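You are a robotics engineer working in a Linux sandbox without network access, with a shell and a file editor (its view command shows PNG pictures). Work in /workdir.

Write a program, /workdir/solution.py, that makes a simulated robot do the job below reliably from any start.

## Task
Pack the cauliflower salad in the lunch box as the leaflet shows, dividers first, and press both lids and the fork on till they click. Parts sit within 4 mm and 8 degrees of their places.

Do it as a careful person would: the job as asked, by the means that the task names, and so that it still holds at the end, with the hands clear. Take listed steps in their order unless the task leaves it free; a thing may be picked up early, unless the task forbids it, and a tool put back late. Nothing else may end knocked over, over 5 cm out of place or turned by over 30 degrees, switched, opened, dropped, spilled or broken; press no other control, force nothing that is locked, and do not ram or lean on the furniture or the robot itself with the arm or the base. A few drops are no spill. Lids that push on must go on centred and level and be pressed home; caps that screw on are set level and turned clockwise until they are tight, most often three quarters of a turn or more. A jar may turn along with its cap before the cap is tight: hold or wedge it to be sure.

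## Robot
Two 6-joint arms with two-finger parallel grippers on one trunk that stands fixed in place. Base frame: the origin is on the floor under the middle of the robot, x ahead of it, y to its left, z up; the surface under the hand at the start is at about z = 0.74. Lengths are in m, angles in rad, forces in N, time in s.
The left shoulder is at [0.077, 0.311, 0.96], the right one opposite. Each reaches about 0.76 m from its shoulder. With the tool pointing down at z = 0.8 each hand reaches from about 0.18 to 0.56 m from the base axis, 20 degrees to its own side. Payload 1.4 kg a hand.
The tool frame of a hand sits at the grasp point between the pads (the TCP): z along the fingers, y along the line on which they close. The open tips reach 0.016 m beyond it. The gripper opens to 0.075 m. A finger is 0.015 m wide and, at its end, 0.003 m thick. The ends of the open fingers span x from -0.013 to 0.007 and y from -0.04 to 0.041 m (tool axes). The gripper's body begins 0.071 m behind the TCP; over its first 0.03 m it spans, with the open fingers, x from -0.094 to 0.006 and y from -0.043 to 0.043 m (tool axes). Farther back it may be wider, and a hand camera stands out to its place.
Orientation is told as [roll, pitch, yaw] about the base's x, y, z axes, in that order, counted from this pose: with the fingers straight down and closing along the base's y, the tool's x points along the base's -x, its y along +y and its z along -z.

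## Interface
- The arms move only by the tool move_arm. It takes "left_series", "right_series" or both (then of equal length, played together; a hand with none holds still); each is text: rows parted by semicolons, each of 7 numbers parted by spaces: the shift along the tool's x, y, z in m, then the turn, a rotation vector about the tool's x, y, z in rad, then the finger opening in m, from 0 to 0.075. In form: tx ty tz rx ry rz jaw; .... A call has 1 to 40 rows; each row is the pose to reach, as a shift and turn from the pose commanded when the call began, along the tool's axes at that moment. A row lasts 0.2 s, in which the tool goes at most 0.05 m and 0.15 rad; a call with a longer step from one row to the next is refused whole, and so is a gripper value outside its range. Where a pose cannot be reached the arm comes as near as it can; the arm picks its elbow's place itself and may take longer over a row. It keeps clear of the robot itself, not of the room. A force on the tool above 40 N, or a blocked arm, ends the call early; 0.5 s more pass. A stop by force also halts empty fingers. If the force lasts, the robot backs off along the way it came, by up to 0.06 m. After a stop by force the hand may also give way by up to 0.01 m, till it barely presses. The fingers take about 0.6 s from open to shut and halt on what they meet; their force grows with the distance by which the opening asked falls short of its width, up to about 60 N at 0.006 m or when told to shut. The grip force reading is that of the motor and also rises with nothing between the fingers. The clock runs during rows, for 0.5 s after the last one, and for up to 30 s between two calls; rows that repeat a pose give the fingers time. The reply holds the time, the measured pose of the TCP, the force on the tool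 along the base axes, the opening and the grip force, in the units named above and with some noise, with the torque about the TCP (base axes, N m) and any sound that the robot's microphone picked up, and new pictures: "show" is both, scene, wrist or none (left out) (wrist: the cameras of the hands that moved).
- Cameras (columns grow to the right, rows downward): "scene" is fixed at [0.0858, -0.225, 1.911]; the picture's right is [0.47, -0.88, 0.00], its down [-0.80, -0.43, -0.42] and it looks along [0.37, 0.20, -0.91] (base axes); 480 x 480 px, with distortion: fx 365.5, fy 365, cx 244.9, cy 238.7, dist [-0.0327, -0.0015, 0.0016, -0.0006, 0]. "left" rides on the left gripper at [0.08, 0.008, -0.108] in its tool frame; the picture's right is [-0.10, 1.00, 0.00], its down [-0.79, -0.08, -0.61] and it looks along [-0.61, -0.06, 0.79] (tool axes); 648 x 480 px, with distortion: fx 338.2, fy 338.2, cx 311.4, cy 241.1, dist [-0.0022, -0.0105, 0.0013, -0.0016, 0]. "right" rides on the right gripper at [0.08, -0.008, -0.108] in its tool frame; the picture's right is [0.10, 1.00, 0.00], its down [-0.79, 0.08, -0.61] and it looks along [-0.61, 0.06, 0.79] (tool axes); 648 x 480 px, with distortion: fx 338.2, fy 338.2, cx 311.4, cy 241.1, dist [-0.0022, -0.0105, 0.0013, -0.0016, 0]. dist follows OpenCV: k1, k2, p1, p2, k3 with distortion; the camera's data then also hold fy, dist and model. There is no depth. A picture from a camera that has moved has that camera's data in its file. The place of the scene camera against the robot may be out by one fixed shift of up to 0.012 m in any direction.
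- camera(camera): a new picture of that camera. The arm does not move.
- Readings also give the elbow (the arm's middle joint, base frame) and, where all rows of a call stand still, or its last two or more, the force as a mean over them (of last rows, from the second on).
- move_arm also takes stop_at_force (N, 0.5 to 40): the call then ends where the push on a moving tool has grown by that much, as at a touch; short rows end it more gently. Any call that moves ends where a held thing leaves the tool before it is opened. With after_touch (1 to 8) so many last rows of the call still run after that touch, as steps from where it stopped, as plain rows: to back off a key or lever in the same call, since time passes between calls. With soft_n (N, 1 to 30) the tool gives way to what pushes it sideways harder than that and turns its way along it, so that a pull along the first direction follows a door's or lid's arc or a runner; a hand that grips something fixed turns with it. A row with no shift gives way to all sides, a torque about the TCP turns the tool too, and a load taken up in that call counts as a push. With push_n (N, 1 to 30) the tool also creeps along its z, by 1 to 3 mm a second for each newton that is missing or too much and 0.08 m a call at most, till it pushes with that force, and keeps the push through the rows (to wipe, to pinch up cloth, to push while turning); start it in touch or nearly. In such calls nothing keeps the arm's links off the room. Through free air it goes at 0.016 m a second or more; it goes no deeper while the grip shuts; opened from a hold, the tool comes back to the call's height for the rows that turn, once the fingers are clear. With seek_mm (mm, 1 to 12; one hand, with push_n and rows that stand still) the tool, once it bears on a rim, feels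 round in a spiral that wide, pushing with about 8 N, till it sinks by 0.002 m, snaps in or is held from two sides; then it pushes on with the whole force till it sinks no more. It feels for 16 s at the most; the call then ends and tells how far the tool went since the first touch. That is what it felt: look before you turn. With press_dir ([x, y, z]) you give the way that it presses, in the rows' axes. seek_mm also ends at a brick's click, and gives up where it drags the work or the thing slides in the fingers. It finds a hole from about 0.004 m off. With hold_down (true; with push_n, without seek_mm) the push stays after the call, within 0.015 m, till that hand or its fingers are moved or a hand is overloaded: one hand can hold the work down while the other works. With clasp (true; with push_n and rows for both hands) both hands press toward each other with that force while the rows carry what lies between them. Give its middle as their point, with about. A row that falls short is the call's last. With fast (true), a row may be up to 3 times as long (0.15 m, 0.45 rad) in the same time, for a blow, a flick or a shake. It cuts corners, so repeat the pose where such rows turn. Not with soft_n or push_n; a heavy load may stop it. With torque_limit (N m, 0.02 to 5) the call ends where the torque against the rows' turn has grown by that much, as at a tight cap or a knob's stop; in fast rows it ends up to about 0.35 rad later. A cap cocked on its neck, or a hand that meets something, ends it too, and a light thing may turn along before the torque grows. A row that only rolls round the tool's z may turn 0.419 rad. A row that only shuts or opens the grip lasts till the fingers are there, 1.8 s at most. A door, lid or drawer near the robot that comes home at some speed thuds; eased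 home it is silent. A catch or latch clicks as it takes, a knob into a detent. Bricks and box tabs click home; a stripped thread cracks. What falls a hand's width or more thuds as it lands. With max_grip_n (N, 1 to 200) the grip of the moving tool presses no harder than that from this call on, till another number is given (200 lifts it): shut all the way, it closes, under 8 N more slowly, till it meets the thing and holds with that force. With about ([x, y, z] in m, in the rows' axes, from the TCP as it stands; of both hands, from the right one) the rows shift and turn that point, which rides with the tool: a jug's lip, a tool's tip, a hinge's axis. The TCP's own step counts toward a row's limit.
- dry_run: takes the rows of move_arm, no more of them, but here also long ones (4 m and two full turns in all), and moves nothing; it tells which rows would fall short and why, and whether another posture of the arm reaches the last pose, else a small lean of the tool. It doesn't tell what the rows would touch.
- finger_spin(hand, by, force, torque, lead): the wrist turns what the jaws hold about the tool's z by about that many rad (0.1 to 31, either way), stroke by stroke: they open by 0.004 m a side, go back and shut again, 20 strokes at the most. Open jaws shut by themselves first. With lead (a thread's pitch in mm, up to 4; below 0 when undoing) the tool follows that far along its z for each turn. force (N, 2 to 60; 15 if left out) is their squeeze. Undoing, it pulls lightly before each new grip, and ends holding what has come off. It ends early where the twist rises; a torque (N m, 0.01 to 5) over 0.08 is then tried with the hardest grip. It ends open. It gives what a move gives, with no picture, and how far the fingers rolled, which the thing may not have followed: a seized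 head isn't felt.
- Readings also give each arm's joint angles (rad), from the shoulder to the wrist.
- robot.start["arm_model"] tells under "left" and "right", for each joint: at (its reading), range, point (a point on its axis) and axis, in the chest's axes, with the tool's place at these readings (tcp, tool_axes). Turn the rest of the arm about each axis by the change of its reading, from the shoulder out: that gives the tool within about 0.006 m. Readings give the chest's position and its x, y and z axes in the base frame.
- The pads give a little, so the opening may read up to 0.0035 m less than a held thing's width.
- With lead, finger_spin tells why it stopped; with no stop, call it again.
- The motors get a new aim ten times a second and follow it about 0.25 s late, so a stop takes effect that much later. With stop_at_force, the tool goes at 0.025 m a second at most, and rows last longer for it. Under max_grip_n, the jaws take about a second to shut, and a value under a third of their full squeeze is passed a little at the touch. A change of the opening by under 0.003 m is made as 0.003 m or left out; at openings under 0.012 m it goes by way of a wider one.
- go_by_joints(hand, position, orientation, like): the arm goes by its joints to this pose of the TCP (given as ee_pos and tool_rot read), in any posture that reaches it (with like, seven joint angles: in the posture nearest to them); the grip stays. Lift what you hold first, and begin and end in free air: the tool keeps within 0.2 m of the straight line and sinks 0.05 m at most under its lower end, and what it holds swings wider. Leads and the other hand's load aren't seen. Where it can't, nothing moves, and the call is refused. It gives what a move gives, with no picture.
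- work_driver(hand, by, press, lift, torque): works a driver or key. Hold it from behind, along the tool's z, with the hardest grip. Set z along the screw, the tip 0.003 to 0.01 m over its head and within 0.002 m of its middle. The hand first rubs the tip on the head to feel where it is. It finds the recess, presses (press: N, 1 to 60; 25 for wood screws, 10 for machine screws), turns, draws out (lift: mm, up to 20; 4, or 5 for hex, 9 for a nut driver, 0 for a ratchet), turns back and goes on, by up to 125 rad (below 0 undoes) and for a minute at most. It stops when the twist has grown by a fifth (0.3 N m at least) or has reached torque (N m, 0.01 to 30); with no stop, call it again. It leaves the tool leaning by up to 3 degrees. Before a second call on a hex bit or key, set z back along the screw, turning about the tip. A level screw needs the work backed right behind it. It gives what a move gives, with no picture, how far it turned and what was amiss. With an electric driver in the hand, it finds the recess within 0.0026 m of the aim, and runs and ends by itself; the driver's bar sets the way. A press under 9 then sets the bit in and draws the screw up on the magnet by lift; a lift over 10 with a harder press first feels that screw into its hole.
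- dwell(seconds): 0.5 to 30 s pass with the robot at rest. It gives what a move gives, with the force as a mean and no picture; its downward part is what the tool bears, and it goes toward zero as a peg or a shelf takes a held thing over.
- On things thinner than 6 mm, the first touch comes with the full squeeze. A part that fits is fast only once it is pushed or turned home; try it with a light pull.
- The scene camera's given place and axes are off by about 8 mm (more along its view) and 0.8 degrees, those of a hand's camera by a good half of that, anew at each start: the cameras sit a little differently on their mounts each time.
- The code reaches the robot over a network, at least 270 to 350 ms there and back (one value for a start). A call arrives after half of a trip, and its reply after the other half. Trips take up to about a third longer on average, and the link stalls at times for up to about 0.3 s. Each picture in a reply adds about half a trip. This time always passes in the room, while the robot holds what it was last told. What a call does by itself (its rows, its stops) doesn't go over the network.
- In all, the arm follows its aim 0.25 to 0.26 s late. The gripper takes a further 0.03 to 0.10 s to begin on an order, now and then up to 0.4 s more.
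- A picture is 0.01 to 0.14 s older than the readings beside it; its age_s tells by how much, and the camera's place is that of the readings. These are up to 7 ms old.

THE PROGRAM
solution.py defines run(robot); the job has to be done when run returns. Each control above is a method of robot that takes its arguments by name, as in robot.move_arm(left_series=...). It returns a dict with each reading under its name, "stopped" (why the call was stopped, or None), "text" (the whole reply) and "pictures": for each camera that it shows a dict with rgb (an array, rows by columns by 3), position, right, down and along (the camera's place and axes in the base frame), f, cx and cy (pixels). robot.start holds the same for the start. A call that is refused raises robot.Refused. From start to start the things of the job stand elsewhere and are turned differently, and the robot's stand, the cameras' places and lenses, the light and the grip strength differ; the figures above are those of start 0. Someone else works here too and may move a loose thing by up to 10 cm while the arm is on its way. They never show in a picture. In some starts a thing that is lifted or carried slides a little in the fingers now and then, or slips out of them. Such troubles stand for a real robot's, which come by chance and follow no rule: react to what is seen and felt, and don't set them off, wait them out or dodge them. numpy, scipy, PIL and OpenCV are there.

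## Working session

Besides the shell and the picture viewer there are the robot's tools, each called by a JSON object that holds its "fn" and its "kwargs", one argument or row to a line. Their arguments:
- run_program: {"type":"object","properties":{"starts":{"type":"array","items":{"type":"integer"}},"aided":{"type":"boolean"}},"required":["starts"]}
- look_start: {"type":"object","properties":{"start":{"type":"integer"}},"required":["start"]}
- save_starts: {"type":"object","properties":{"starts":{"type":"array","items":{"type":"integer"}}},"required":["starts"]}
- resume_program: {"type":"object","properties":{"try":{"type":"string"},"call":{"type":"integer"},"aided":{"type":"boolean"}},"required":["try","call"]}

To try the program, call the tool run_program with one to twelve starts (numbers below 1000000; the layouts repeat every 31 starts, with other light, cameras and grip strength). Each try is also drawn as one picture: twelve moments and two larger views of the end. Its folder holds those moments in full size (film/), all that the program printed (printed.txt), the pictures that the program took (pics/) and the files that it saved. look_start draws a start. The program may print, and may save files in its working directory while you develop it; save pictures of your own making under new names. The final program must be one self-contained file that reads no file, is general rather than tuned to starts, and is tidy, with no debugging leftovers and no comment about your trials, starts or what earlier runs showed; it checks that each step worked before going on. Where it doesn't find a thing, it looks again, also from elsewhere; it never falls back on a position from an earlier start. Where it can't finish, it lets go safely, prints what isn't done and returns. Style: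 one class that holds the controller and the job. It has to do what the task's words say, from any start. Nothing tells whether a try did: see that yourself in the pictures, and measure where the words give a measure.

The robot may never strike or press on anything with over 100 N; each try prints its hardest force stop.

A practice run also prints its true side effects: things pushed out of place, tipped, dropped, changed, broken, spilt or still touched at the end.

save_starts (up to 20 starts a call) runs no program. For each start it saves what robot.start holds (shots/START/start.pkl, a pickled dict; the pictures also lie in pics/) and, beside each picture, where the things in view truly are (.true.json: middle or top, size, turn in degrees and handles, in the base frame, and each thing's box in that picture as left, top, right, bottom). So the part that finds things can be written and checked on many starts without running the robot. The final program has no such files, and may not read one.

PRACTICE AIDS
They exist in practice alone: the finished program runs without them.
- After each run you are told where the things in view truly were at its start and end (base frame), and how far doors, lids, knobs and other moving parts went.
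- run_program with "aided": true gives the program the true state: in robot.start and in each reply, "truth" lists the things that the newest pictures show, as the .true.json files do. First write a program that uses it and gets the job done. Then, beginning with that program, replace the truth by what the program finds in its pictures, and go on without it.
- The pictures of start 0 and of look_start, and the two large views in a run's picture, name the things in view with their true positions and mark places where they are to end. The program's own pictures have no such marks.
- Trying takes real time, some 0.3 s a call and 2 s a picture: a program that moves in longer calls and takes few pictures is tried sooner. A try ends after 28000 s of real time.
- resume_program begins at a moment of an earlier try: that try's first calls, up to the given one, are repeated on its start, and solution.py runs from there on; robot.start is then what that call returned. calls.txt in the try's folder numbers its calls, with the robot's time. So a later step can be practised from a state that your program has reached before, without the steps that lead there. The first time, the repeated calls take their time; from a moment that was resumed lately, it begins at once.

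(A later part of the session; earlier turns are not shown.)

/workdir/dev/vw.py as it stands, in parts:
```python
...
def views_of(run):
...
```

```bash
cd /workdir/dev; cat src/f_plan.py
```

```text
    # ------------------------------------------------------------------------------ planning

    def seat(self, kind, index):
        """The pose that a thing is to have in the end. The pot's lid goes where the pot stands."""
        pose = self.box @ kind.places[index]
        if kind is POT_LID:
            pose[:2, 3] = apply(self.of_kind(POT)[0].pose, POT.height * UP[None])[0, :2]
        return pose

    def appraise(self, arm, tools, thing):
        """What it costs to take or leave a thing at each tool pose; infinite where it cannot be done."""
        room = np.minimum(self.reach(arm, tools), self.reach(arm, raised(tools, HOVER)))
        cost, ok = np.full(room.shape, np.inf), room > 0
        free = self.clearance(arm, tools[ok], hand_points(thing.kind.width + 0.004), self.obstacles(thing), 0.007)
        slant = np.arccos(np.clip(-tools[ok][:, 2, 2], -1, 1))
        cost[ok] = (np.where(free > -0.001, ((0.007 - free) / 0.004) ** 2, np.inf) + ramp(room[ok], 0.2, 0)
                    + 1.5 * np.maximum(slant - 0.35, 0) + 4 * ramp(slant, 0.55, 0.95) * self.in_box(tools[ok][:, :3, 3]))
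        return cost

    def cheapest(self, arm, thing, pose, grips, give=NO_SLACK):
        """For each grip the least cost of having a thing at a pose, and the turn and slack that give it."""
        turns = frame(about(2, np.array(thing.kind.turns)))
        variants = (turns[:, None] @ give.poses).reshape(-1, 4, 4)
        cost = self.appraise(arm, (pose @ variants)[:, None] @ grips, thing) + np.tile(give.cost, len(turns))[:, None]
        return cost.min(0), variants[cost.argmin(0)]

    def spots(self, thing, count=8):
        """Free and level places on the table for a thing, first those that both arms reach best."""
        low, high = self.board[:2, 3] + TABLE_LOW + 0.015, self.board[:2, 3] + TABLE_HIGH - 0.015
        yaws = np.arange(4) * np.pi / 2 if len(thing.kind.turns) <= 2 else [0]
        x, y, yaw = grid(np.arange(low[0], high[0], 0.02), np.arange(-0.4, 0.4, 0.02), yaws).T
        poses = frame(about(2, yaw), np.c_[x, y, 0 * x + TABLE + 0.01])
        points = apply(poses, thing.kind.edges * (1, 1, 0))
        height, step = self.ground(points)
        blocks = [block for block in self.obstacles(thing) if block.half[2] > BOARD.half[2] or block.half[0] < 0.1]
        room = nearest(points, blocks + [solid(self.box, BOX_SIZE)], 0.05).min(1)
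        usable = ((points[..., :2] > low) & (points[..., :2] < high)).all((1, 2)) & (room > 0.012)
        usable &= (np.ptp(height, axis=1) == 0) & (step.min(1) > 0.006)
        poses[:, 2, 3] = height[:, 0]
        rank = np.max([length(poses[:, :3, 3] - shoulder) for shoulder in SHOULDER.values()], 0) - 2 * room
        chosen = []
        for i in np.nonzero(usable)[0][np.argsort(rank[usable])]:
            if len(chosen) < count * len(yaws) and all(np.hypot(x[i] - x[j], y[i] - y[j]) > 0.05 or yaw[i] != yaw[j] for j in chosen):
                chosen.append(i)
        return poses[chosen]

    def plan(self, thing, index):
        """The cheapest first leg toward a place in the box: straight there, or to a spot on the table
        from which either hand takes the thing anew. None if there is no way."""
        grips, own = thing.kind.holds.poses, thing.kind.holds.cost
        give = thing.kind.sway if self.in_box(middle_of(thing)) else NO_SLACK
        takes = [self.cheapest(arm, thing, thing.pose, grips, give) for arm in self.arms]
        leaves = [self.cheapest(arm, thing, self.seat(thing.kind, index), grips, thing.kind.slack)[0] for arm in self.arms]

        def legs(spot, ends, rest):
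            for arm, (take, turns), end in zip(self.arms, takes, ends):
                i = np.argmin(own + take + end)
                yield Record(arm=arm, hold=grips[i], turn=turns[i], spot=spot, cost=own[i] + take[i] + end[i] + rest)

        best = min(legs(None, leaves, 0), key=lambda leg: leg.cost)
        least = RELAY + min((own + take).min() for take, _ in takes) + min((own + leave).min() for leave in leaves)
        for spot in self.spots(thing) if thing.kind is not DIVIDER else ():
            if best.cost > least + 0.1:
                there = [self.cheapest(arm, thing, spot, grips, thing.kind.table_slack)[0] for arm in self.arms]
                rest = RELAY + min((own + self.cheapest(arm, thing, spot, grips)[0] + leave).min()
                                   for arm, leave in zip(self.arms, leaves))
                best = min(best, *legs(spot, there, rest), key=lambda leg: leg.cost)
        return best if np.isfinite(best.cost) else None

    def opening(self, arm, thing, tool, width):
        """The opening that leaves the fingers as clear of the thing as of all else."""
        jaws, blocks = np.minimum(width + np.arange(0.004, 0.025, 0.001), OPEN), self.obstacles(thing)
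        room = [min((jaw - width) / 2, self.clearance(arm, tool[None], hand_points(jaw), blocks)[0]) for jaw in jaws]
        return jaws[np.argmax(room)]

    # ------------------------------------------------------------------------------ taking and leaving

    def line_up(self, arm, goal, entry, lever):
        """Sinks to the entry height over a pose of the tool."""
        for height in (0.058, 0.035):
            if height > entry + 0.005:
                self.creep(arm, raised(goal, height), lever)
        self.settle(arm, raised(goal, entry), lever)

    def lower(self, arm, goal, heights, lever):
        """Sinks through these heights over a pose unless it is held up. Tells how far above the pose the tool ends."""
        for stage in (raised(goal, height) for height in heights):
            self.creep(arm, stage, lever, free=False)
            if length(offset(self.tool(arm), stage)[:3]) > 0.0025:
                self.creep(arm, stage, lever, free=False)
            if self.tool(arm)[2, 3] > stage[2, 3] + 0.006:
                break
        return self.tool(arm)[2, 3] - goal[2, 3]

    def pick(self, thing, leg):
        """Takes a thing up as planned. Tells whether it is in the hand."""
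        arm, kind = leg.arm, thing.kind
        planned = thing.pose @ leg.turn @ leg.hold
        if not self.travel(arm, raised(planned, HOVER)):
            return False
        view = self.look(arm)
        if self.in_box(middle_of(thing)):
            self.follow_box(view)
        thing.sure = self.confirm(thing, [view])
        goal = thing.pose @ leg.turn @ leg.hold
        if not thing.sure or length(offset(goal, planned)[:3]) > 0.012 or self.reach(arm, goal) < -0.015:
            return False
        jaw = self.opening(arm, thing, goal, kind.width)
        self.set_jaw(arm, jaw)
        self.line_up(arm, goal, 0.02, 0.04)
        down = self.lower(arm, goal, (0.01, 0), 0.04) < 0.005
        if down:
            self.set_jaw(arm, 0, max_grip_n=kind.squeeze)
        if not down or abs(arm.width - kind.width) > 0.006:
            self.set_jaw(arm, jaw)
            self.rise(arm)
            thing.sure = False
            return False
        # The fingers centre the thing between them and turn it square to them.
        meant, thing.pose = inverse(leg.hold), thing.pose @ leg.turn
        arm.held, arm.grip = thing, inverse(moved(meant, offset(inverse(self.tool(arm)) @ thing.pose, meant) * (1, 0, 1, 0, 1, 0)))
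        if kind is DIVIDER and not self.in_box(middle_of(thing)):
            self.room = self.room + carried(thing.pose, [RACK])
        self.rise(arm)
        return arm.held is not None

    def check_grip(self, arm, view):
        """Corrects where the held thing sits in the fingers."""
        thing, tool = arm.held, self.tool(arm)
        found = self.match(thing.kind, tool @ inverse(arm.grip), [view], [0.003, 0.0007, 0.003, 0.005, 0.03, 0.005],
                           (20, 12, 6, 4), (), hand=tool)
        self.last_grip = found
        if found.score > 0.25:
            arm.grip = inverse(found.pose) @ tool
        thing.pose = tool @ inverse(arm.grip)

    def sight_seat(self, arm, view):
        """Corrects where the held thing has to go by this view. Tells whether the view shows it."""
        shown = self.follow_box(view)
        if shown and arm.held.kind is POT_LID:
            self.confirm(self.of_kind(POT)[0], [view], 0.02)
        return shown

    def put(self, arm, spot, index):
        """Sets the held thing down on a spot, or else at its place. Tells whether it did."""
        thing, kind, doubt = arm.held, arm.held.kind, True
        for _ in range(4):
            target = self.seat(kind, index) if spot is None else spot
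            cost, (variant,) = self.cheapest(arm, thing, target, arm.grip[None], kind.slack if spot is None else kind.table_slack)
            planned = target @ variant @ arm.grip
            if not np.isfinite(cost[0]) or not self.travel(arm, raised(planned, HOVER)) or not arm.held:
                return False
            view = self.look(arm)
            self.check_grip(arm, view)
            if spot is None:
                if not self.sight_seat(arm, view) and doubt:
                    doubt = False
                    self.recover_box(self.other(arm))
                    if not arm.held:
                        return False
                    continue
                target = self.seat(kind, index)
            if length(offset(target @ variant @ arm.grip, planned) * (1, 1, 1, 0.1, 0.1, 0.1)) < 0.012:
                return self.set_down(arm, target, variant, index if spot is None else None)
        return False

    def aim_over(self, arm, index, variant, lever, recheck):
        """Lines the held thing up over its place by sight."""
        thing, kind = arm.held, arm.held.kind
        for _ in range(3):
            view = self.look(arm)
            if recheck:
                self.check_grip(arm, view)
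            seen, wanted = self.sight_seat(arm, view), raised(self.seat(kind, index) @ variant, kind.descent[0])
            miss = length((apply(thing.pose, kind.edges) - apply(wanted, kind.edges))[:, :2]).mean()
            if miss < 0.001 or not self.settle(arm, wanted @ arm.grip, lever) or not seen or not arm.held:
                break

    def set_down(self, arm, target, variant, index):
        """Lowers the held thing and lets it go. If it is held up over its place, it is lifted and offered anew."""
        thing, kind = arm.held, arm.held.kind
        lever = length(apply(inverse(arm.grip), kind.edges)).max()
        for tries, nudge in enumerate(kind.nudges if index is not None else [(0, 0)]):
            pose = shift(*nudge, 0 if index is None else kind.rest) @ variant
            if tries:
                self.creep(arm, raised(self.tool(arm), kind.descent[0] + 0.003 - short), lever, free=False)
            else:
                self.line_up(arm, target @ pose @ arm.grip, kind.descent[0], lever)
            if arm.held and index is not None:
                self.aim_over(arm, index, pose, lever, tries > 0 or kind is DIVIDER)
                target = self.seat(kind, index)
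            goal = target @ pose @ arm.grip
            short = self.lower(arm, goal, kind.descent[1:], lever) if arm.held else 1
            if index is not None and not self.clicked and short < 0.011 and (short > 0.003 or kind.slack is not NO_SLACK):
                self.settle(arm, goal, lever, free=False)
                short = self.tool(arm)[2, 3] - goal[2, 3]
            if not arm.held:
                break
            if short < 0.005 or self.clicked:
                self.release(arm)
                thing.pose = target @ level(0, 0, 0, yaw_of(variant))
                return True
        self.rise(arm, goal[2, 3] + HOVER - self.tool(arm)[2, 3])
        return False

    def release(self, arm):
        thing, arm.held = arm.held, None
        self.set_jaw(arm, self.opening(arm, thing, self.tool(arm), max(arm.width + 0.001, thing.kind.width - 0.001)))
        self.rise(arm)

    def set_aside(self, arm):
        """Leaves the held thing on a free spot of the table."""
        thing = arm.held
        for spot in self.spots(thing, 20):
            if not arm.held or self.put(arm, spot, None):
                break
        thing.sure = False

    def let_go(self, arm):
        """Frees the hand: on a free spot if there is one, else on whatever is below it."""
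        self.set_aside(arm)
        if arm.held:
            start = self.tool(arm)
            path = line(start, raised(start, TABLE - arm.held.pose[2, 3]), step=0.005)
            self.drive(arm, path[np.logical_and.accumulate(self.reach(arm, path) > -0.02)], stop_at_force=12)
        if arm.held:
            self.release(arm)

    def press(self, thing):
        """Presses on a thing with the fingertips, harder and harder, till it clicks."""
        jaw, point = thing.kind.press
        heading, lean = grid(ROUND if len(thing.kind.turns) > 2 else (0, np.pi), np.arange(-0.2, 0.7, 0.05)).T
        tips = np.c_[np.where(lean > 0, 0.007, -0.005), 0 * lean, 0.016 + 0 * lean]
        holds = frame(attitude(heading, lean), point) @ frame(pos=-tips)
        costs = []
        for arm in self.arms:
            tools = thing.pose @ holds
            room = np.minimum(self.reach(arm, tools), self.reach(arm, raised(tools, HOVER)))
            free = self.clearance(arm, tools, hand_points(jaw), self.obstacles(thing), 0.01)
            costs.append(np.where((room > 0.05) & (free > 0), ramp(room, 0.4, 0) + np.abs(lean - 0.1) - 50 * free, np.inf))
        side, best = np.unravel_index(np.argmin(costs), np.shape(costs))
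        arm = self.arms[side]
        if not np.isfinite(costs[side][best]) or not self.travel(arm, raised(thing.pose @ holds[best], HOVER)):
            return
        self.set_jaw(arm, jaw)
        view = self.look(arm)
        if thing.kind is not BOX_LID:
            self.follow_box(view)
        if not self.confirm(thing, [view], 0.03):
            return
        goal = raised(level(*thing.pose[:3, 3], yaw_of(thing.pose)) @ holds[best], -0.002)
        self.line_up(arm, goal, 0.012, 0.03)
        self.lower(arm, goal, (0,), 0.03)
        tip = apply(forward(arm.side, arm.q), tips[best][None])[0]
        rest, per_newton = arm.aim, -jacobian(arm.side, arm.q, tip)[2] / JOINT_STIFFNESS
        for force in range(4, 40, 3):
            stopped = self.play(arm, [rest + force * per_newton] * 3, jaw)
            self.last_force = force
            if stopped or self.clicked or arm.force[2] > 33:
                break
        if not stopped:
            self.play(arm, [rest + force * per_newton / 2, rest, rest], jaw)
        self.rise(arm)
```

```bash
cd /workdir/dev; cat src/g_job.py; cat devrun.py; cat sol_job.py; cat mk.sh ed.py
```

```text
    # ------------------------------------------------------------------------------ the job

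    def misplacement(self, thing, index):
        """How far a thing is from a place, as a share of the 4 mm and 8 degrees that are allowed.
        A divider is judged by its ends, which have to be between the ribs."""
        kind = thing.kind
        gap = inverse(self.seat(kind, index)) @ thing.pose
        turn = 0 if len(kind.turns) > 2 else np.abs((yaw_of(gap) - np.array(kind.turns) + np.pi) % (2 * np.pi) - np.pi).min()
        x, y, _ = apply(gap, UP[None] * kind.height / 2)[0]
        away = abs(y) + turn * PLATE_BODY.half[0] if kind is DIVIDER else np.hypot(x, y)
        return max(away / 0.004, np.hypot(tilt_of(gap), turn) / np.radians(8))

    def next_move(self, kind):
        """The thing to be packed next and the number of its place: first one that lies amiss in the box."""
        own = self.of_kind(kind)
        free = [i for i in range(len(kind.places)) if i not in [thing.place for thing in own]]
        loose = [thing for thing in own if thing.place is None]
        for thing in loose:
            if self.in_box(middle_of(thing)):
                return thing, min(free, key=lambda i: length(self.seat(kind, i)[:3, 3] - middle_of(thing)))
        return min(loose, key=lambda thing: thing.tries + length(middle_of(thing) - self.box[:3, 3])), free[0]

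    def advance(self, thing, index):
        """Carries a thing one leg toward its place, and checks how it has come to rest."""
        leg, self.clicked = self.plan(thing, index), False
        if leg is None or not self.pick(thing, leg):
            thing.tries += 1
            if thing.sure and not thing.kind.press and self.misplacement(thing, index) < self.allowance(thing):
                thing.place = index
            return
        arm, kind = leg.arm, thing.kind
        if not (self.put(arm, leg.spot, index) or arm.held and self.put(arm, leg.spot, index)):
            thing.tries += 1
            if arm.held:
                self.let_go(arm)
        elif leg.spot is not None:
            thing.sure = self.confirm(thing, [self.look(arm)])
        elif kind.press:
            thing.place = index
            if not self.clicked and (kind is not FORK or self.inspect([thing])):
                self.press(thing)
            thing.fast = self.clicked
            if not thing.fast:
                thing.place, thing.sure = None, False
        else:
            view, thing.place = self.look(arm), index
            if not (self.follow_box(view) and self.confirm(thing, [view]) and self.misplacement(thing, index) < 0.6):
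                self.inspect([thing])
            thing.fast = kind is DIVIDER and thing.place is not None
        if thing.fast:
            thing.pose = self.seat(kind, index)

    @staticmethod
    def allowance(thing):
        """The misplacement that passes. It leaves room for errors of measurement, less after each try."""
        return min(0.72 + 0.08 * thing.tries, 1.05)

    def inspect(self, things):
        """Measures packed things from three sides; those that are amiss count as loose again."""
        views = self.look_around(np.mean([middle_of(thing) for thing in things], 0))
        for thing in things:
            thing.sure = self.confirm(thing, views, 0.03)
            if not thing.sure or self.misplacement(thing, thing.place) > self.allowance(thing):
                thing.place, thing.tries = None, thing.tries + 1
        return all(thing.place is not None for thing in things)

    def pack(self, kind):
        for _ in range(6 * len(kind.places) + 8):
            own = self.of_kind(kind)
            doubtful = [thing for thing in self.things if not thing.sure and (thing.kind is kind or self.in_box(middle_of(thing)))]
            if self.missing(kind):
                self.survey()
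            elif doubtful:
                self.study(doubtful[0])
            elif any(thing.place is None for thing in own):
                self.advance(*self.next_move(kind))
            elif kind.slack is NO_SLACK or self.inspect(own):
                return
        raise RuntimeError(f"a {kind.name} is not in its place")

    def prepare(self):
        self.locate_box()
        for arm in (self.right, self.left):
            self.calibrate(arm)
        self.sightings = []
        self.survey()

    def review(self):
        """Measures the loose food once more before the lid shuts it in, and repacks what has shifted."""
        for kind in (FLORET, CUCUMBER):
            for thing in self.of_kind(kind):
                thing.tries = max(thing.tries, 3)
            self.pack(kind)

    def work(self):
        try:
            self.prepare()
            for kind in STEPS:
                if kind is BOX_LID:
                    self.review()
                self.pack(kind)
        except (RuntimeError, ValueError, self.robot.Refused) as trouble:
            print("Stopped:", trouble)
        for arm in self.arms:
            if arm.held:
                self.let_go(arm)
            self.park(arm)
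        undone = [kind.name for kind in STEPS if sum(thing.place is not None for thing in self.of_kind(kind)) < len(kind.places)]
        print("Not done: " + ", ".join(undone) if undone else "The lunch box is packed and shut, with the fork on it.")
"""Development runner: logs against the truth and keeps checkpoints."""
from job import *
from harness import *
import glob
NAMES={'floret':'raw floret','corn cup':'sweet corn cup','fork':'picnic fork'}
def mm(x): return np.round(np.asarray(x,float)*1e3,1).tolist()
def dg(x): return np.round(np.degrees(x),1).tolist()
class Dev(Packer):
    quiet=True
    def say(s,*a): print(s.robot.n,*a,flush=True)
    def look(s,arm):
        v=super().look(arm);v.n=s.robot.n
        for t in s.robot.truth or []:
            if t['name']=='lunch box': s.tbox=t
        pickle.dump((s.robot.n,arm.side,v.pose,s.tool(arm),s.box,[(t.kind.name,t.pose,t.place,t is arm.held) for t in s.things],arm.grip if arm.held else None,arm.greys[:20],arm.width),open('views.pkl','ab'))
        return v
    def true(s,thing):
        T=[t for t in s.robot.truth or [] if t['name']==NAMES.get(thing.kind.name,thing.kind.name)]
        return min(T,key=lambda t:length(t['centre']-middle_of(thing))) if T else None
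    def err(s,thing):
        t=s.true(thing)
        return 'e%s t%d/%d'%(mm(middle_of(thing)-t['centre']),np.degrees(tilt_of(thing.pose)),t['tilt']) if t else ''
    def rel(s,thing):
        """estimated and true offset from the nearest place, in the box frame"""
        t=s.true(thing);P=min(thing.kind.places,key=lambda P:length((s.box@P)[:3,3]-thing.pose[:3,3]));m=P[:3,3]+UP*thing.kind.height/2
        e=apply(inverse(s.box),middle_of(thing)[None])[0]-m;o='est%s t%d'%(mm(e),np.degrees(tilt_of(thing.pose)))
        if t and hasattr(s,'tbox'): o+=' TRUE%s t%d'%(mm(about(2,-yaw_of(s.box))@(np.array(t['centre'])-s.tbox['centre']+(0,0,.025))-m),t['tilt'])
        return o
    def confirm(s,thing,views,*a):
        before=thing.pose;r=super().confirm(thing,views,*a);f=s.last_confirm
        s.say('  confirm',thing.kind.name[:8],len(views),'sc%.2f seen%.2f'%(f.score,f.seen),'d',mm(f.pose[:3,3]-before[:3,3]),s.rel(thing) if s.in_box(middle_of(thing)) else s.err(thing));return r
    def follow_box(s,view):
        b=s.box;r=super().follow_box(view);f=s.last_box
        if not s.quiet or not r: s.say('  box sh%.2f seen%.2f'%(f.share,f.seen),'d',mm(f.pose[:3,3]-b[:3,3]),dg(yaw_of(f.pose)-yaw_of(b)),'z',mm(f.pose[2,3]-TABLE),'e',mm(f.pose[:2,3]-s.tbox['centre'][:2]) if hasattr(s,'tbox') else '')
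        return r
    def check_grip(s,arm,view):
        g=inverse(arm.grip);r=super().check_grip(arm,view);f=s.last_grip;d=offset(inverse(s.tool(arm))@f.pose,g)
        s.say('  grip sc%.2f seen%.2f'%(f.score,f.seen),'w',mm(arm.width),'d',mm(d[:3]),dg(d[3:]),s.err(arm.held));return r
    def lower(s,arm,goal,heights,lever):
        r=super().lower(arm,goal,heights,lever);d=offset(s.tool(arm),goal)
        s.say('  down',mm(d[:3]),dg(d[3:]),'att',np.round(np.degrees(angles_of(goal))).tolist(),'F',arm.force.round(0).tolist());return r
    def release(s,arm):
        t=arm.held
        if s.in_box(middle_of(t)): s.say('  let go',s.rel(t).split(' TRUE')[0],'F',arm.force.round(0).tolist())
        super().release(arm)
    def pick(s,thing,leg):
        s.say('PICK',thing.kind.name,thing.pose[:2,3].round(3),leg.arm.side,'cost%.1f'%leg.cost,'direct' if leg.spot is None else leg.spot[:2,3].round(2))
        r=super().pick(thing,leg)
        if not r: s.say('  PICK FAILED w',mm(leg.arm.width))
        return r
    def put(s,*a):
        r=super().put(*a)
        if not r: s.say('  PUT FAILED')
        return r
    def press(s,thing):
        s.say('PRESS',thing.kind.name);s.last_force=None;super().press(thing);s.say('  pressed',s.last_force,s.clicked)
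    def study(s,thing):
        s.say('STUDY',thing.kind.name,thing.pose[:2,3].round(3));super().study(thing);s.say('  studied',[round(float(f.score),2) for f in s.last_finds],s.err(thing))
    def inspect(s,things):
        s.say('INSPECT',len(things));return super().inspect(things)
    def survey(s):
        s.say('SURVEY');super().survey();s.say('  missing',[(k.name,s.missing(k)) for k in STEPS if s.missing(k)],'unsure',[t.kind.name for t in s.things if not t.sure])
    def plan(s,thing,place):
        r=super().plan(thing,place)
        if r is None: s.say('NO PLAN',thing.kind.name,thing.pose[:3,3].round(3),dg(tilt_of(thing.pose)))
        return r
    def next_move(s,kind):
        s.save();return super().next_move(kind)
    def pack(s,kind):
        s.save();super().pack(kind);s.say('DONE',kind.name)
    def save(s):
        pickle.dump({k:v for k,v in s.__dict__.items() if k!='robot' and not k.startswith(('last_','all_'))},open('ck%d.pkl'%s.robot.n,'wb'))
    @classmethod
    def resume(cls,robot,run,n):
        s=cls.__new__(cls);s.__dict__.update(pickle.load(open('/workdir/runs/%s/ck%d.pkl'%(run,n),'rb')));s.robot=Rec(robot);s.robot.n=n
        for t in s.things: t.kind=[k for k in STEPS if k.name==t.kind.name][0]
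        s.clicked=False;s.refuted=[([k for k in STEPS if k.name==a.name][0],b) for a,b in getattr(s,'refuted',[])]
        for t in s.things: t.doubted=getattr(t,'doubted',False)
        if run.startswith('013'):
            s.room=ROBOT_BODY+carried(s.board,[BOARD,LEAFLET,WALL])+s.room[5:]
            for t in s.of_kind(DIVIDER): t.pose,t.fast=s.seat(DIVIDER,t.place),True
        return s
def whole(robot,p=None):
    p=p or Dev(Rec(robot));t=time.time();c=time.process_time()
    p.work();p.say('END',int(time.time()-t),int(time.process_time()-c))
import sys; sys.path.insert(0,'/workdir/dev')
from devrun import *
def run(robot): whole(robot)
#!/bin/bash
cd /workdir/dev; cat src/*.py > job.py
def sub(path,old,new,count=1):
    s=open(path).read();assert s.count(old)>=1,(path,old);open(path,'w').write(s.replace(old,new,count))
def between(path,a,b,new):
    s=open(path).read();i=s.index(a);j=s.index(b,i+1) if b else len(s);open(path,'w').write(s[:i]+new+s[j:])
A,B,C,D,F,G,H=['/workdir/dev/src/'+n+'.py' for n in('a_base','b_pics','c_things','d_ctrl','e_find','f_plan','g_job')]
```

```bash
cd /workdir/dev; cat vw.py harness.py s49.py s74.py; tail -40 ../runs/025_start33/printed.txt | cut -c1-220; ls ../runs/025_start33 | tr '\n' ' '; ls ../runs/025_start33/pics | tail -150 | grep png | head -30 | tr '\n' ' '
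```

```text
"""Views of a dev run, rebuilt from its log."""
from devrun import *
def views_of(run):
    L=load('/workdir/runs/'+run);out=[];f=open('/workdir/runs/%s/views.pkl'%run,'rb')
    recs=[]
    while True:
        try: recs.append(pickle.load(f))
        except EOFError: break
    cams=[i for i,(a,b,r) in enumerate(L) if a=='camera' and b['camera']!='scene']
    base=recs[0][0]-cams[0]
    for n,side,pose,tool,box,things,grip,greys,width in recs:
        out.append(Record(run=run,n=n,side=side,pose=pose,tool=tool,box=box,things=things,grip=grip,greys=greys,width=width,reply=L[n-base][2]))
    return out
_ARMS={}
def arms_of(run):
    if run not in _ARMS: _ARMS[run]={a.side:a for a in pickle.load(open(sorted(glob.glob('/workdir/runs/%s/ck*.pkl'%run))[0],'rb'))['arms']}
    return _ARMS[run]
def build(v):
    pic=decode(v.reply)['pictures'][v.side];image=pic['rgb'].astype(np.float32);gain=(45 if v.run<'025' else GRIPPER_GREY)/np.mean(v.greys,0);arm=arms_of(v.run)[v.side]
    view=Record(arm=Record(held=None,side=v.side),pose=v.pose,image=np.float32(np.minimum(image*gain,255*gain.min())),colours={},ceiling=255*gain.min(),focal=np.array([pic['f'],pic.get('fy',pic['f'])]),centre=np.array([pic['cx'],pic['cy']]),dist=np.array(pic['dist']))
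    view.gripper=np.float32(cv2.dilate(gripper_mask(view,true_mount(arm.mount,arm.errors),v.width),disc(2)));return view
KIND={k.name:k for k in STEPS}
def dots(im,view,pts,col,s=1):
    for u in project(view,pts)*s+(s-1)/2: cv2.circle(im,tuple(np.rint(u*16).astype(int)),12,col,-1,cv2.LINE_AA,4)
"""Development only: records every call, and keeps checkpoints for resume_program."""
import pickle,sys,os,time,traceback,cv2,numpy as np
np.set_printoptions(precision=4,suppress=True,linewidth=170)
class Rec:
    def __init__(s,robot):
        s.r=robot;s.Refused=robot.Refused;s.start=robot.start;s.n=0;s.f=open('log.pkl','wb');s.truth=robot.start.get('truth');s.put('start',{},robot.start);s.last=robot.start
    def put(s,name,kw,r):
        r=dict(r);r['pictures']={k:{**p,'rgb':cv2.imencode('.png',p['rgb'],[cv2.IMWRITE_PNG_COMPRESSION,1])[1]} for k,p in (r.get('pictures') or {}).items()}
        pickle.dump((name,kw,r),s.f);s.f.flush()
    def __getattr__(s,name):
        def call(**kw):
            r=getattr(s.r,name)(**kw);s.n+=1;s.put(name,kw,r);s.last=r
            if r.get('truth'): s.truth=r['truth']
            notes=[l for l in r['text'].split('\n') if l and not l.startswith(('left_','right_','chest','time','stops so','left joints allow','right joints allow'))]
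            if notes and name!='camera': print('   !',s.n,name,notes)
            return r
        return call
def load(path):
    out=[]
    with open(path+'/log.pkl','rb') as f:
        while True:
            try: out.append(pickle.load(f))
            except EOFError: return out
def decode(r):
    r=dict(r);r['pictures']={k:{**p,'rgb':cv2.imdecode(p['rgb'],1)} for k,p in r['pictures'].items()};return r
class Replay:
    def __init__(s,path,at=0): s.L=load(path);s.start=decode(s.L[0][2]);s.n=at;s.Refused=KeyError;s.truth=None
    def __getattr__(s,name):
        def call(**kw):
            s.n+=1;assert s.L[s.n][0]==name,(s.n,name,s.L[s.n][0]);r=decode(s.L[s.n][2]);s.truth=r.get('truth') or s.truth;s.last=r;return r
        return call
def sheet(ims,cols,path='/workdir/dev/a.png',flip=True):
    ims=[np.clip(i[::-1,::-1] if flip else i,0,255).astype(np.uint8) for i in ims];ims+=[ims[0]*0]*(-len(ims)%cols)
    cv2.imwrite(path,np.vstack([np.hstack(ims[r:r+cols]) for r in range(0,len(ims),cols)])[...,::-1])
from vw import *
run=sys.argv[1];ns=[int(a) for a in sys.argv[2:]]
ims=[]
V=views_of(run)
for i,v in enumerate(V):
    if v.n not in ns: continue
    view=build(v);im=np.clip(view.image*1.0,0,255).astype(np.uint8).copy()
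    nxt=V[min(i+1,len(V)-1)]
    for k,P,pl,h in v.things:
        if k in('floret','cucumber chunk') and not h: continue
        for piece in KIND[k].parts:
            if in_view(view,P[:3,3]) or h: dots(im,view,outline(view,apply(P,piece.corners),.004)[0],(255,0,0) if h else (0,0,255))
    dots(im,view,outline(view,apply(v.box,BOX_SHELL.corners),.008)[0],(255,255,0))
    ims.append(im)
sheet(ims,2)
"""which hand point is nearest to what, at given calls"""
from vw import *
run=sys.argv[1];side=sys.argv[2];L=load('/workdir/runs/'+run);V=views_of(run);arm=arms_of(run)[side]
for n in map(int,sys.argv[3:]):
    v=[v for v in V if v.n<=n][-1];w=[v for v in V if v.n>n][0];r=L[n][2];q=read_joints(side,r);t=true_tool(side,arm.errors,q)
    P=hand_points(r[side+'_gripper_width']);W=np.vstack([apply(t,P),wrist_motor(side,t[None])[0]]);P=np.vstack([P,np.full((16,3),9.)])
    for lab,box in(('before',v.box),('after',w.box)):
      B=[('wall%d'%i,b) for i,b in enumerate(carried(box,BOX_WALLS))]+[('rib',b) for b in carried(box,BOX_RIBS)]+[(k,b) for k,Q,pl,h in v.things if not h for b in carried(box@inverse(v.box)@Q,KIND[k].bodies)]
      D=sorted([(distance(W,b).min(),nm,mm(P[distance(W,b).argmin()])) for nm,b in B])[:3]
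      print(n,lab,mm((inverse(box)@t)[:3,3]),dg(angles_of(inverse(box)@t)),[(round(d*1e3,1),nm,p) for d,nm,p in D])
878 STUDY lunch box lid [0.446 0.07 ]
885 SURVEY
904   missing [] unsure ['lunch box lid']
904   studied [0.08, 0.0] e[-65.9, 59.8, -48.2] t0/4
904 PICK lunch box lid [0.446 0.069] left cost4.3 direct
907   confirm lunch bo 1 sc0.09 seen0.48 d [1.8, -0.2, 0.2] e[-66.0, 59.1, -47.8] t0/4
907   PICK FAILED w 60.5
907 STUDY lunch box lid [0.446 0.069]
913 SURVEY
952   missing [] unsure ['lunch box lid']
952   studied [0.08, 0.04] e[-66.0, 59.1, -47.8] t0/4
952 STUDY lunch box lid [ 0.451 -0.075]
958 SURVEY
998   missing [] unsure ['lunch box lid']
998   studied [0.08, 0.04] e[-61.4, -85.5, -49.6] t0/4
998 PICK lunch box lid [ 0.45  -0.076] right cost5.6 [ 0.51 -0.4 ]
1000   confirm lunch bo 1 sc0.15 seen0.40 d [0.6, 2.8, -0.2] e[-61.5, -85.5, -49.6] t0/4
1000   PICK FAILED w 0.0
1000 STUDY lunch box lid [ 0.45  -0.076]
1006 SURVEY
1066   missing [('lunch box lid', 1)] unsure []
1066   studied [0.07, 0.0] e[-61.5, -85.5, -49.6] t0/4
1066 SURVEY
1126   missing [('lunch box lid', 1)] unsure []
1126 SURVEY
1146   missing [] unsure ['lunch box lid']
1146 STUDY lunch box lid [ 0.447 -0.041]
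1152 SURVEY
1172   missing [] unsure ['lunch box lid']
1172   studied [0.1, 0.0] e[-65.0, -50.7, -48.6] t0/4
1172 PICK lunch box lid [ 0.447 -0.04 ] right cost5.2 [ 0.51 -0.4 ]
1174   confirm lunch bo 1 sc0.10 seen0.49 d [-0.9, 1.7, -0.7] e[-65.4, -49.8, -48.3] t0/4
1174   PICK FAILED w 0.0
1174 STUDY lunch box lid [ 0.447 -0.04 ]
1180 SURVEY
1240   missing [] unsure ['lunch box lid']
1240   studied [0.06, 0.0] e[-65.4, -49.8, -48.3] t0/4
Stopped: a lunch box lid is not in its place
Not done: lunch box lid, fork
1241 END 1954 144
calls.txt ck100.pkl ck1172.pkl ck132.pkl ck139.pkl ck168.pkl ck272.pkl ck301.pkl ck329.pkl ck359.pkl ck384.pkl ck411.pkl ck453.pkl ck472.pkl ck491.pkl ck535.pkl ck559.pkl ck596.pkl ck625.pkl ck667.pkl ck690.pkl ck713.pkl ck73.pkl ck746.pkl ck789.pkl ck796.pkl ck803.pkl ck904.pkl ck998.pkl film film.png log.pkl pics printed.txt solution.py views.pkl 730_left.png 740_left.png 750_left.png 753_right.png 766_right.png 770_right.png 774_right.png 776_right.png 788_right.png 795_right.png 801_right.png 804_right.png 808_right.png 811_left.png 822_left.png 828_left.png 830_left.png 839_right.png 855_left.png 857_left.png 859_left.png 862_right.png 864_right.png 866_right.png 868_right.png 881_right.png 893_left.png 895_left.png 897_left.png 899_left.png 
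```

```bash
cd /workdir; grep -l "left the tool" runs/*/calls.txt runs/*/printed.txt 2>/dev/null; grep -n "left the tool" runs/*/printed.txt | cut -c1-250; df -h /workdir | tail -1; du -sh runs
```

```text
runs/024_start32/printed.txt
runs/025_start33/printed.txt
runs/024_start32/printed.txt:57:   ! 285 move_arm ['stopped in row 11 (left hand): the held thing left the tool; the commanded pose is now the measured one']
runs/025_start33/printed.txt:211:   ! 819 move_arm ['stopped in row 5 (right hand): the held thing left the tool; the commanded pose is now the measured one']
/dev/vda        252G  4.4G   77G   6% /
2.9G	runs
```

```bash
cd /workdir; sed -n 195,235p runs/025_start33/printed.txt | cut -c1-200; sed -n 45,75p runs/024_start32/printed.txt | cut -c1-200; OMP_NUM_THREADS=1 python dev/s49.py 025_start33 828 830 839 862 864 866
```

```text
796   confirm floret 3 sc0.92 seen0.90 d [-0.0, 0.0, -0.0] est[-1.5, -0.5, -0.0] t0 TRUE[-0.3, 0.4, 0.3] t0
796   confirm floret 3 sc0.90 seen0.94 d [0.2, 0.0, -0.0] est[1.4, -1.1, -0.1] t0 TRUE[2.7, -0.3, 0.3] t0
796   confirm floret 3 sc0.93 seen0.96 d [0.0, -0.0, 0.1] est[-1.1, -0.2, 0.1] t0 TRUE[-0.7, 0.4, 0.3] t0
796   confirm floret 3 sc0.91 seen0.94 d [0.3, 0.1, 0.1] est[1.5, 1.0, -0.0] t0 TRUE[1.3, 1.1, 0.3] t0
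796   confirm floret 3 sc0.94 seen1.00 d [0.0, 0.0, 0.1] est[-1.3, -0.3, 0.1] t0 TRUE[-0.7, -0.2, 0.3] t0
796   confirm floret 3 sc0.91 seen0.88 d [0.1, 0.0, 0.1] est[0.1, 0.4, 0.2] t0 TRUE[0.7, 1.1, 0.3] t0
796 DONE floret
796 INSPECT 3
803   confirm cucumber 3 sc0.89 seen0.77 d [-0.2, -0.0, -0.1] est[0.2, 0.1, -0.3] t0 TRUE[0.8, 0.6, -0.0] t0
803   confirm cucumber 3 sc0.86 seen0.90 d [-0.1, 0.1, -0.1] est[-0.4, 0.7, -0.1] t1 TRUE[-0.2, 1.2, -0.0] t0
803   confirm cucumber 3 sc0.90 seen0.77 d [-0.1, 0.0, -0.0] est[0.6, -1.9, 0.3] t0 TRUE[0.8, -2.2, -0.0] t0
803 DONE cucumber chunk
803 PICK lunch box lid [ 0.573 -0.437] right cost0.5 direct
805   confirm lunch bo 1 sc0.95 seen0.74 d [0.7, -1.0, -0.0] e[-0.1, -1.4, -0.6] t0/0
812   down [-1.3, 0.2, 0.5] [0.4, -0.3, -0.1] att [-13.0, 30.0, -0.0] F [1.0, -0.0, 3.0]
817   grip sc0.37 seen0.57 w 59.5 d [0.9, -0.0, 6.5] [0.1, 2.7, -0.1] e[4.9, 0.3, -0.7] t4/3
   ! 819 move_arm ['stopped in row 5 (right hand): the held thing left the tool; the commanded pose is now the measured one']
826   PUT FAILED
826 STUDY lunch box lid [0.523 0.011]
833 SURVEY
852   missing [] unsure ['lunch box lid']
852   studied [0.09, 0.0] e[25.5, -0.1, 30.8] t0/4
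852 STUDY lunch box lid [ 0.446 -0.044]
858 SURVEY
878   missing [] unsure ['lunch box lid']
878   studied [0.11, 0.0] e[-65.8, -54.2, -47.4] t0/4
878 STUDY lunch box lid [0.446 0.07 ]
885 SURVEY
904   missing [] unsure ['lunch box lid']
904   studied [0.08, 0.0] e[-65.9, 59.8, -48.2] t0/4
904 PICK lunch box lid [0.446 0.069] left cost4.3 direct
907   confirm lunch bo 1 sc0.09 seen0.48 d [1.8, -0.2, 0.2] e[-66.0, 59.1, -47.8] t0/4
907   PICK FAILED w 60.5
907 STUDY lunch box lid [0.446 0.069]
913 SURVEY
952   missing [] unsure ['lunch box lid']
952   studied [0.08, 0.04] e[-66.0, 59.1, -47.8] t0/4
952 STUDY lunch box lid [ 0.451 -0.075]
958 SURVEY
998   missing [] unsure ['lunch box lid']
998   studied [0.08, 0.04] e[-61.4, -85.5, -49.6] t0/4
246   studied [0.85, 0.8, 0.54, 0.48, 0.18, 0.26, 0.44, 0.27, 0.25, 0.34] e[-1.8, 0.6, 0.0] t0/0
246 PICK floret [0.519 0.355] left cost2.5 direct
248   confirm floret 1 sc0.93 seen1.00 d [-0.1, -3.0, -0.1] e[0.8, -0.9, -1.1] t0/0
257   down [3.1, 0.2, 1.6] [-0.4, -0.6, -0.1] att [0.0, 7.0, 11.0] F [-9.0, 0.0, 1.0]
262   grip sc0.79 seen0.63 w 36.4 d [0.4, 0.0, 0.1] [-0.0, -0.1, -0.0] e[0.2, -1.4, -0.4] t0/0
269   box sh0.47 seen0.04 d [-0.3, 0.3, -0.4] 0.1 z -0.3 e [1.6, 0.3]
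270   down [-1.0, 0.5, 0.0] [-0.2, 0.9, -0.3] att [-112.0, 8.0, 11.0] F [-2.0, 1.0, 2.0]
271   let go est[-0.5, 0.1, 1.4] t0 F [-0.0, -0.0, 1.0]
274   confirm floret 1 sc0.90 seen0.73 d [0.6, 1.9, -0.1] est[0.4, 2.0, -0.1] t0 TRUE[0.6, 1.5, 0.3] t0
274 PICK floret [0.653 0.353] left cost2.5 direct
276   confirm floret 1 sc0.88 seen1.00 d [0.6, -3.0, 0.0] e[-1.1, -2.4, 0.0] t0/0
283   down [0.5, -0.2, 1.6] [-0.5, 0.5, -0.3] att [0.0, 45.0, 11.0] F [-1.0, 0.0, 3.0]
   ! 285 move_arm ['stopped in row 11 (left hand): the held thing left the tool; the commanded pose is now the measured one']
287   PICK FAILED w 0.0
287 STUDY floret [0.657 0.349]
293 SURVEY
312   missing [] unsure ['floret', 'floret']
312   studied [0.12, 0.0] e[0.3, -13.7, 66.4] t0/63
312 STUDY floret [0.667 0.352]
319   studied [0.39, 0.34, 0.59, 0.43, 0.37, 0.32, 0.33, 0.31, 0.4, 0.72] e[-2.0, 0.7, 0.7] t67/63
319 STUDY floret [0.36  0.514]
325   studied [0.87, 0.27, 0.23, 0.34, 0.28, 0.36, 0.39, 0.32, 0.37] e[0.4, 1.2, 0.8] t0/0
325 PICK floret [0.655 0.348] left cost9.0 direct
327   confirm floret 1 sc0.82 seen1.00 d [2.6, -0.0, 0.1] e[0.5, 0.7, 0.8] t67/63
335   down [1.4, 0.1, 3.3] [-0.6, -0.8, -0.0] att [82.0, -14.0, -26.0] F [-11.0, -4.0, 3.0]
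340   grip sc0.39 seen0.64 w 37.4 d [0.0, -0.0, -0.0] [-0.0, -0.0, 0.0] e[-1.7, 1.2, 1.2] t0/4
340   box sh0.43 seen0.07 d [2.1, -0.9, -1.4] 0.5 z -1.3 e [2.7, -1.6]
344   grip sc0.43 seen0.67 w 37.3 d [-0.1, -0.0, -0.1] [-0.0, -0.0, 0.0] e[-3.5, 2.0, 0.6] t0/4
351   box sh0.00 seen0.00 d [0.0, 0.0, 1.4] 0.0 z 0.0 e [0.8, -0.6]
352   down [0.3, 0.5, -0.4] [-0.4, -0.0, 0.7] att [-6.0, 51.0, -11.0] F [-1.0, -1.0, 3.0]
354   let go est[0.9, -0.2, 6.8] t0 F [-1.0, -1.0, 2.0]
```

View /workdir/dev/a.png

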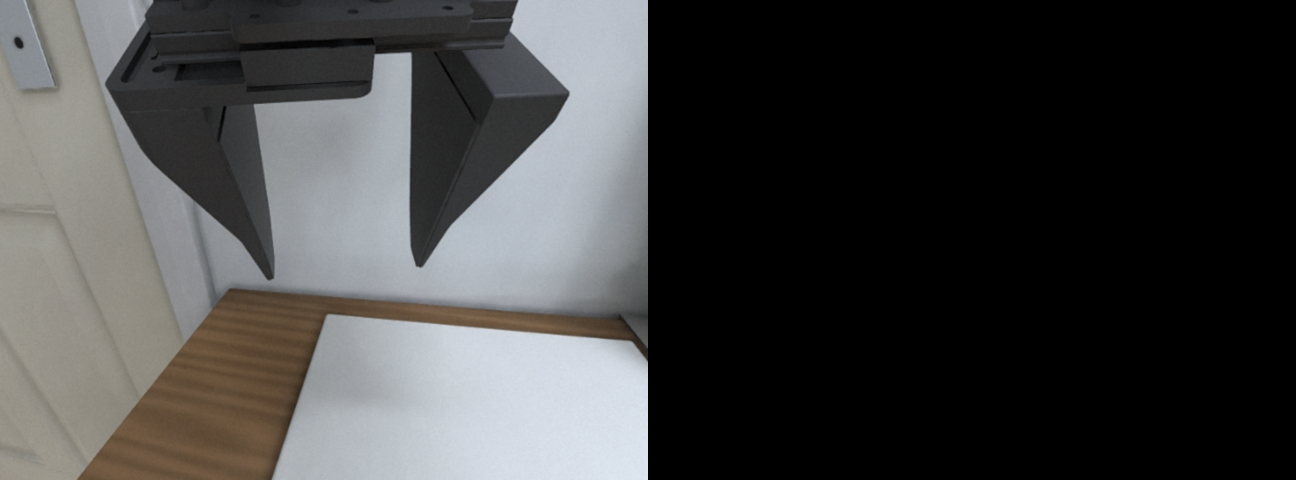

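```bash
cd /workdir; cat > /tmp/v.py <<'E'
import sys; sys.path.insert(0,'/workdir/dev')
from vw import *
print([(v.n,v.side[0]) for v in views_of(sys.argv[1]) if int(sys.argv[2])<=v.n<=int(sys.argv[3])])
E
OMP_NUM_THREADS=1 python /tmp/v.py 025_start33 803 890; sed -n 810,835p runs/025_start33/calls.txt | cut -c1-150;  OMP_NUM_THREADS=1 python dev/s49.py 025_start33 817 829 831 833
```

```text
[(803, 'r'), (805, 'r'), (817, 'r'), (829, 'l'), (831, 'l'), (833, 'l'), (835, 'l'), (837, 'l'), (839, 'l'), (841, 'l'), (843, 'l'), (846, 'r'), (848, 'r'), (850, 'r'), (852, 'r'), (854, 'r'), (856, 'r'), (858, 'r'), (861, 'l'), (863, 'l'), (865, 'l'), (867, 'l'), (869, 'l'), (872, 'r'), (874, 'r'), (876, 'r'), (878, 'r'), (881, 'l'), (883, 'l'), (885, 'l'), (887, 'l'), (889, 'l')]
810 1900.3 s move_arm
811 1902.1 s move_arm
812 1904.6 s move_arm
813 1906.7 s move_arm
814 1910.4 s move_arm
815 1919.3 s move_arm
816 1920.3 s move_arm
817 1920.8 s camera
818 1924.8 s move_arm
819 1927.8 s move_arm
820 1928.9 s go_by_joints
821 1930.2 s dwell
822 1933.3 s move_arm
823 1935.0 s move_arm
824 1936.4 s move_arm
825 1937.9 s move_arm
826 1941.3 s move_arm
827 1947.2 s move_arm
828 1953.5 s move_arm
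829 1953.8 s camera
830 1957.7 s move_arm
831 1958.0 s camera
832 1961.0 s move_arm
833 1961.4 s camera
834 1964.7 s move_arm
835 1965.1 s camera
```

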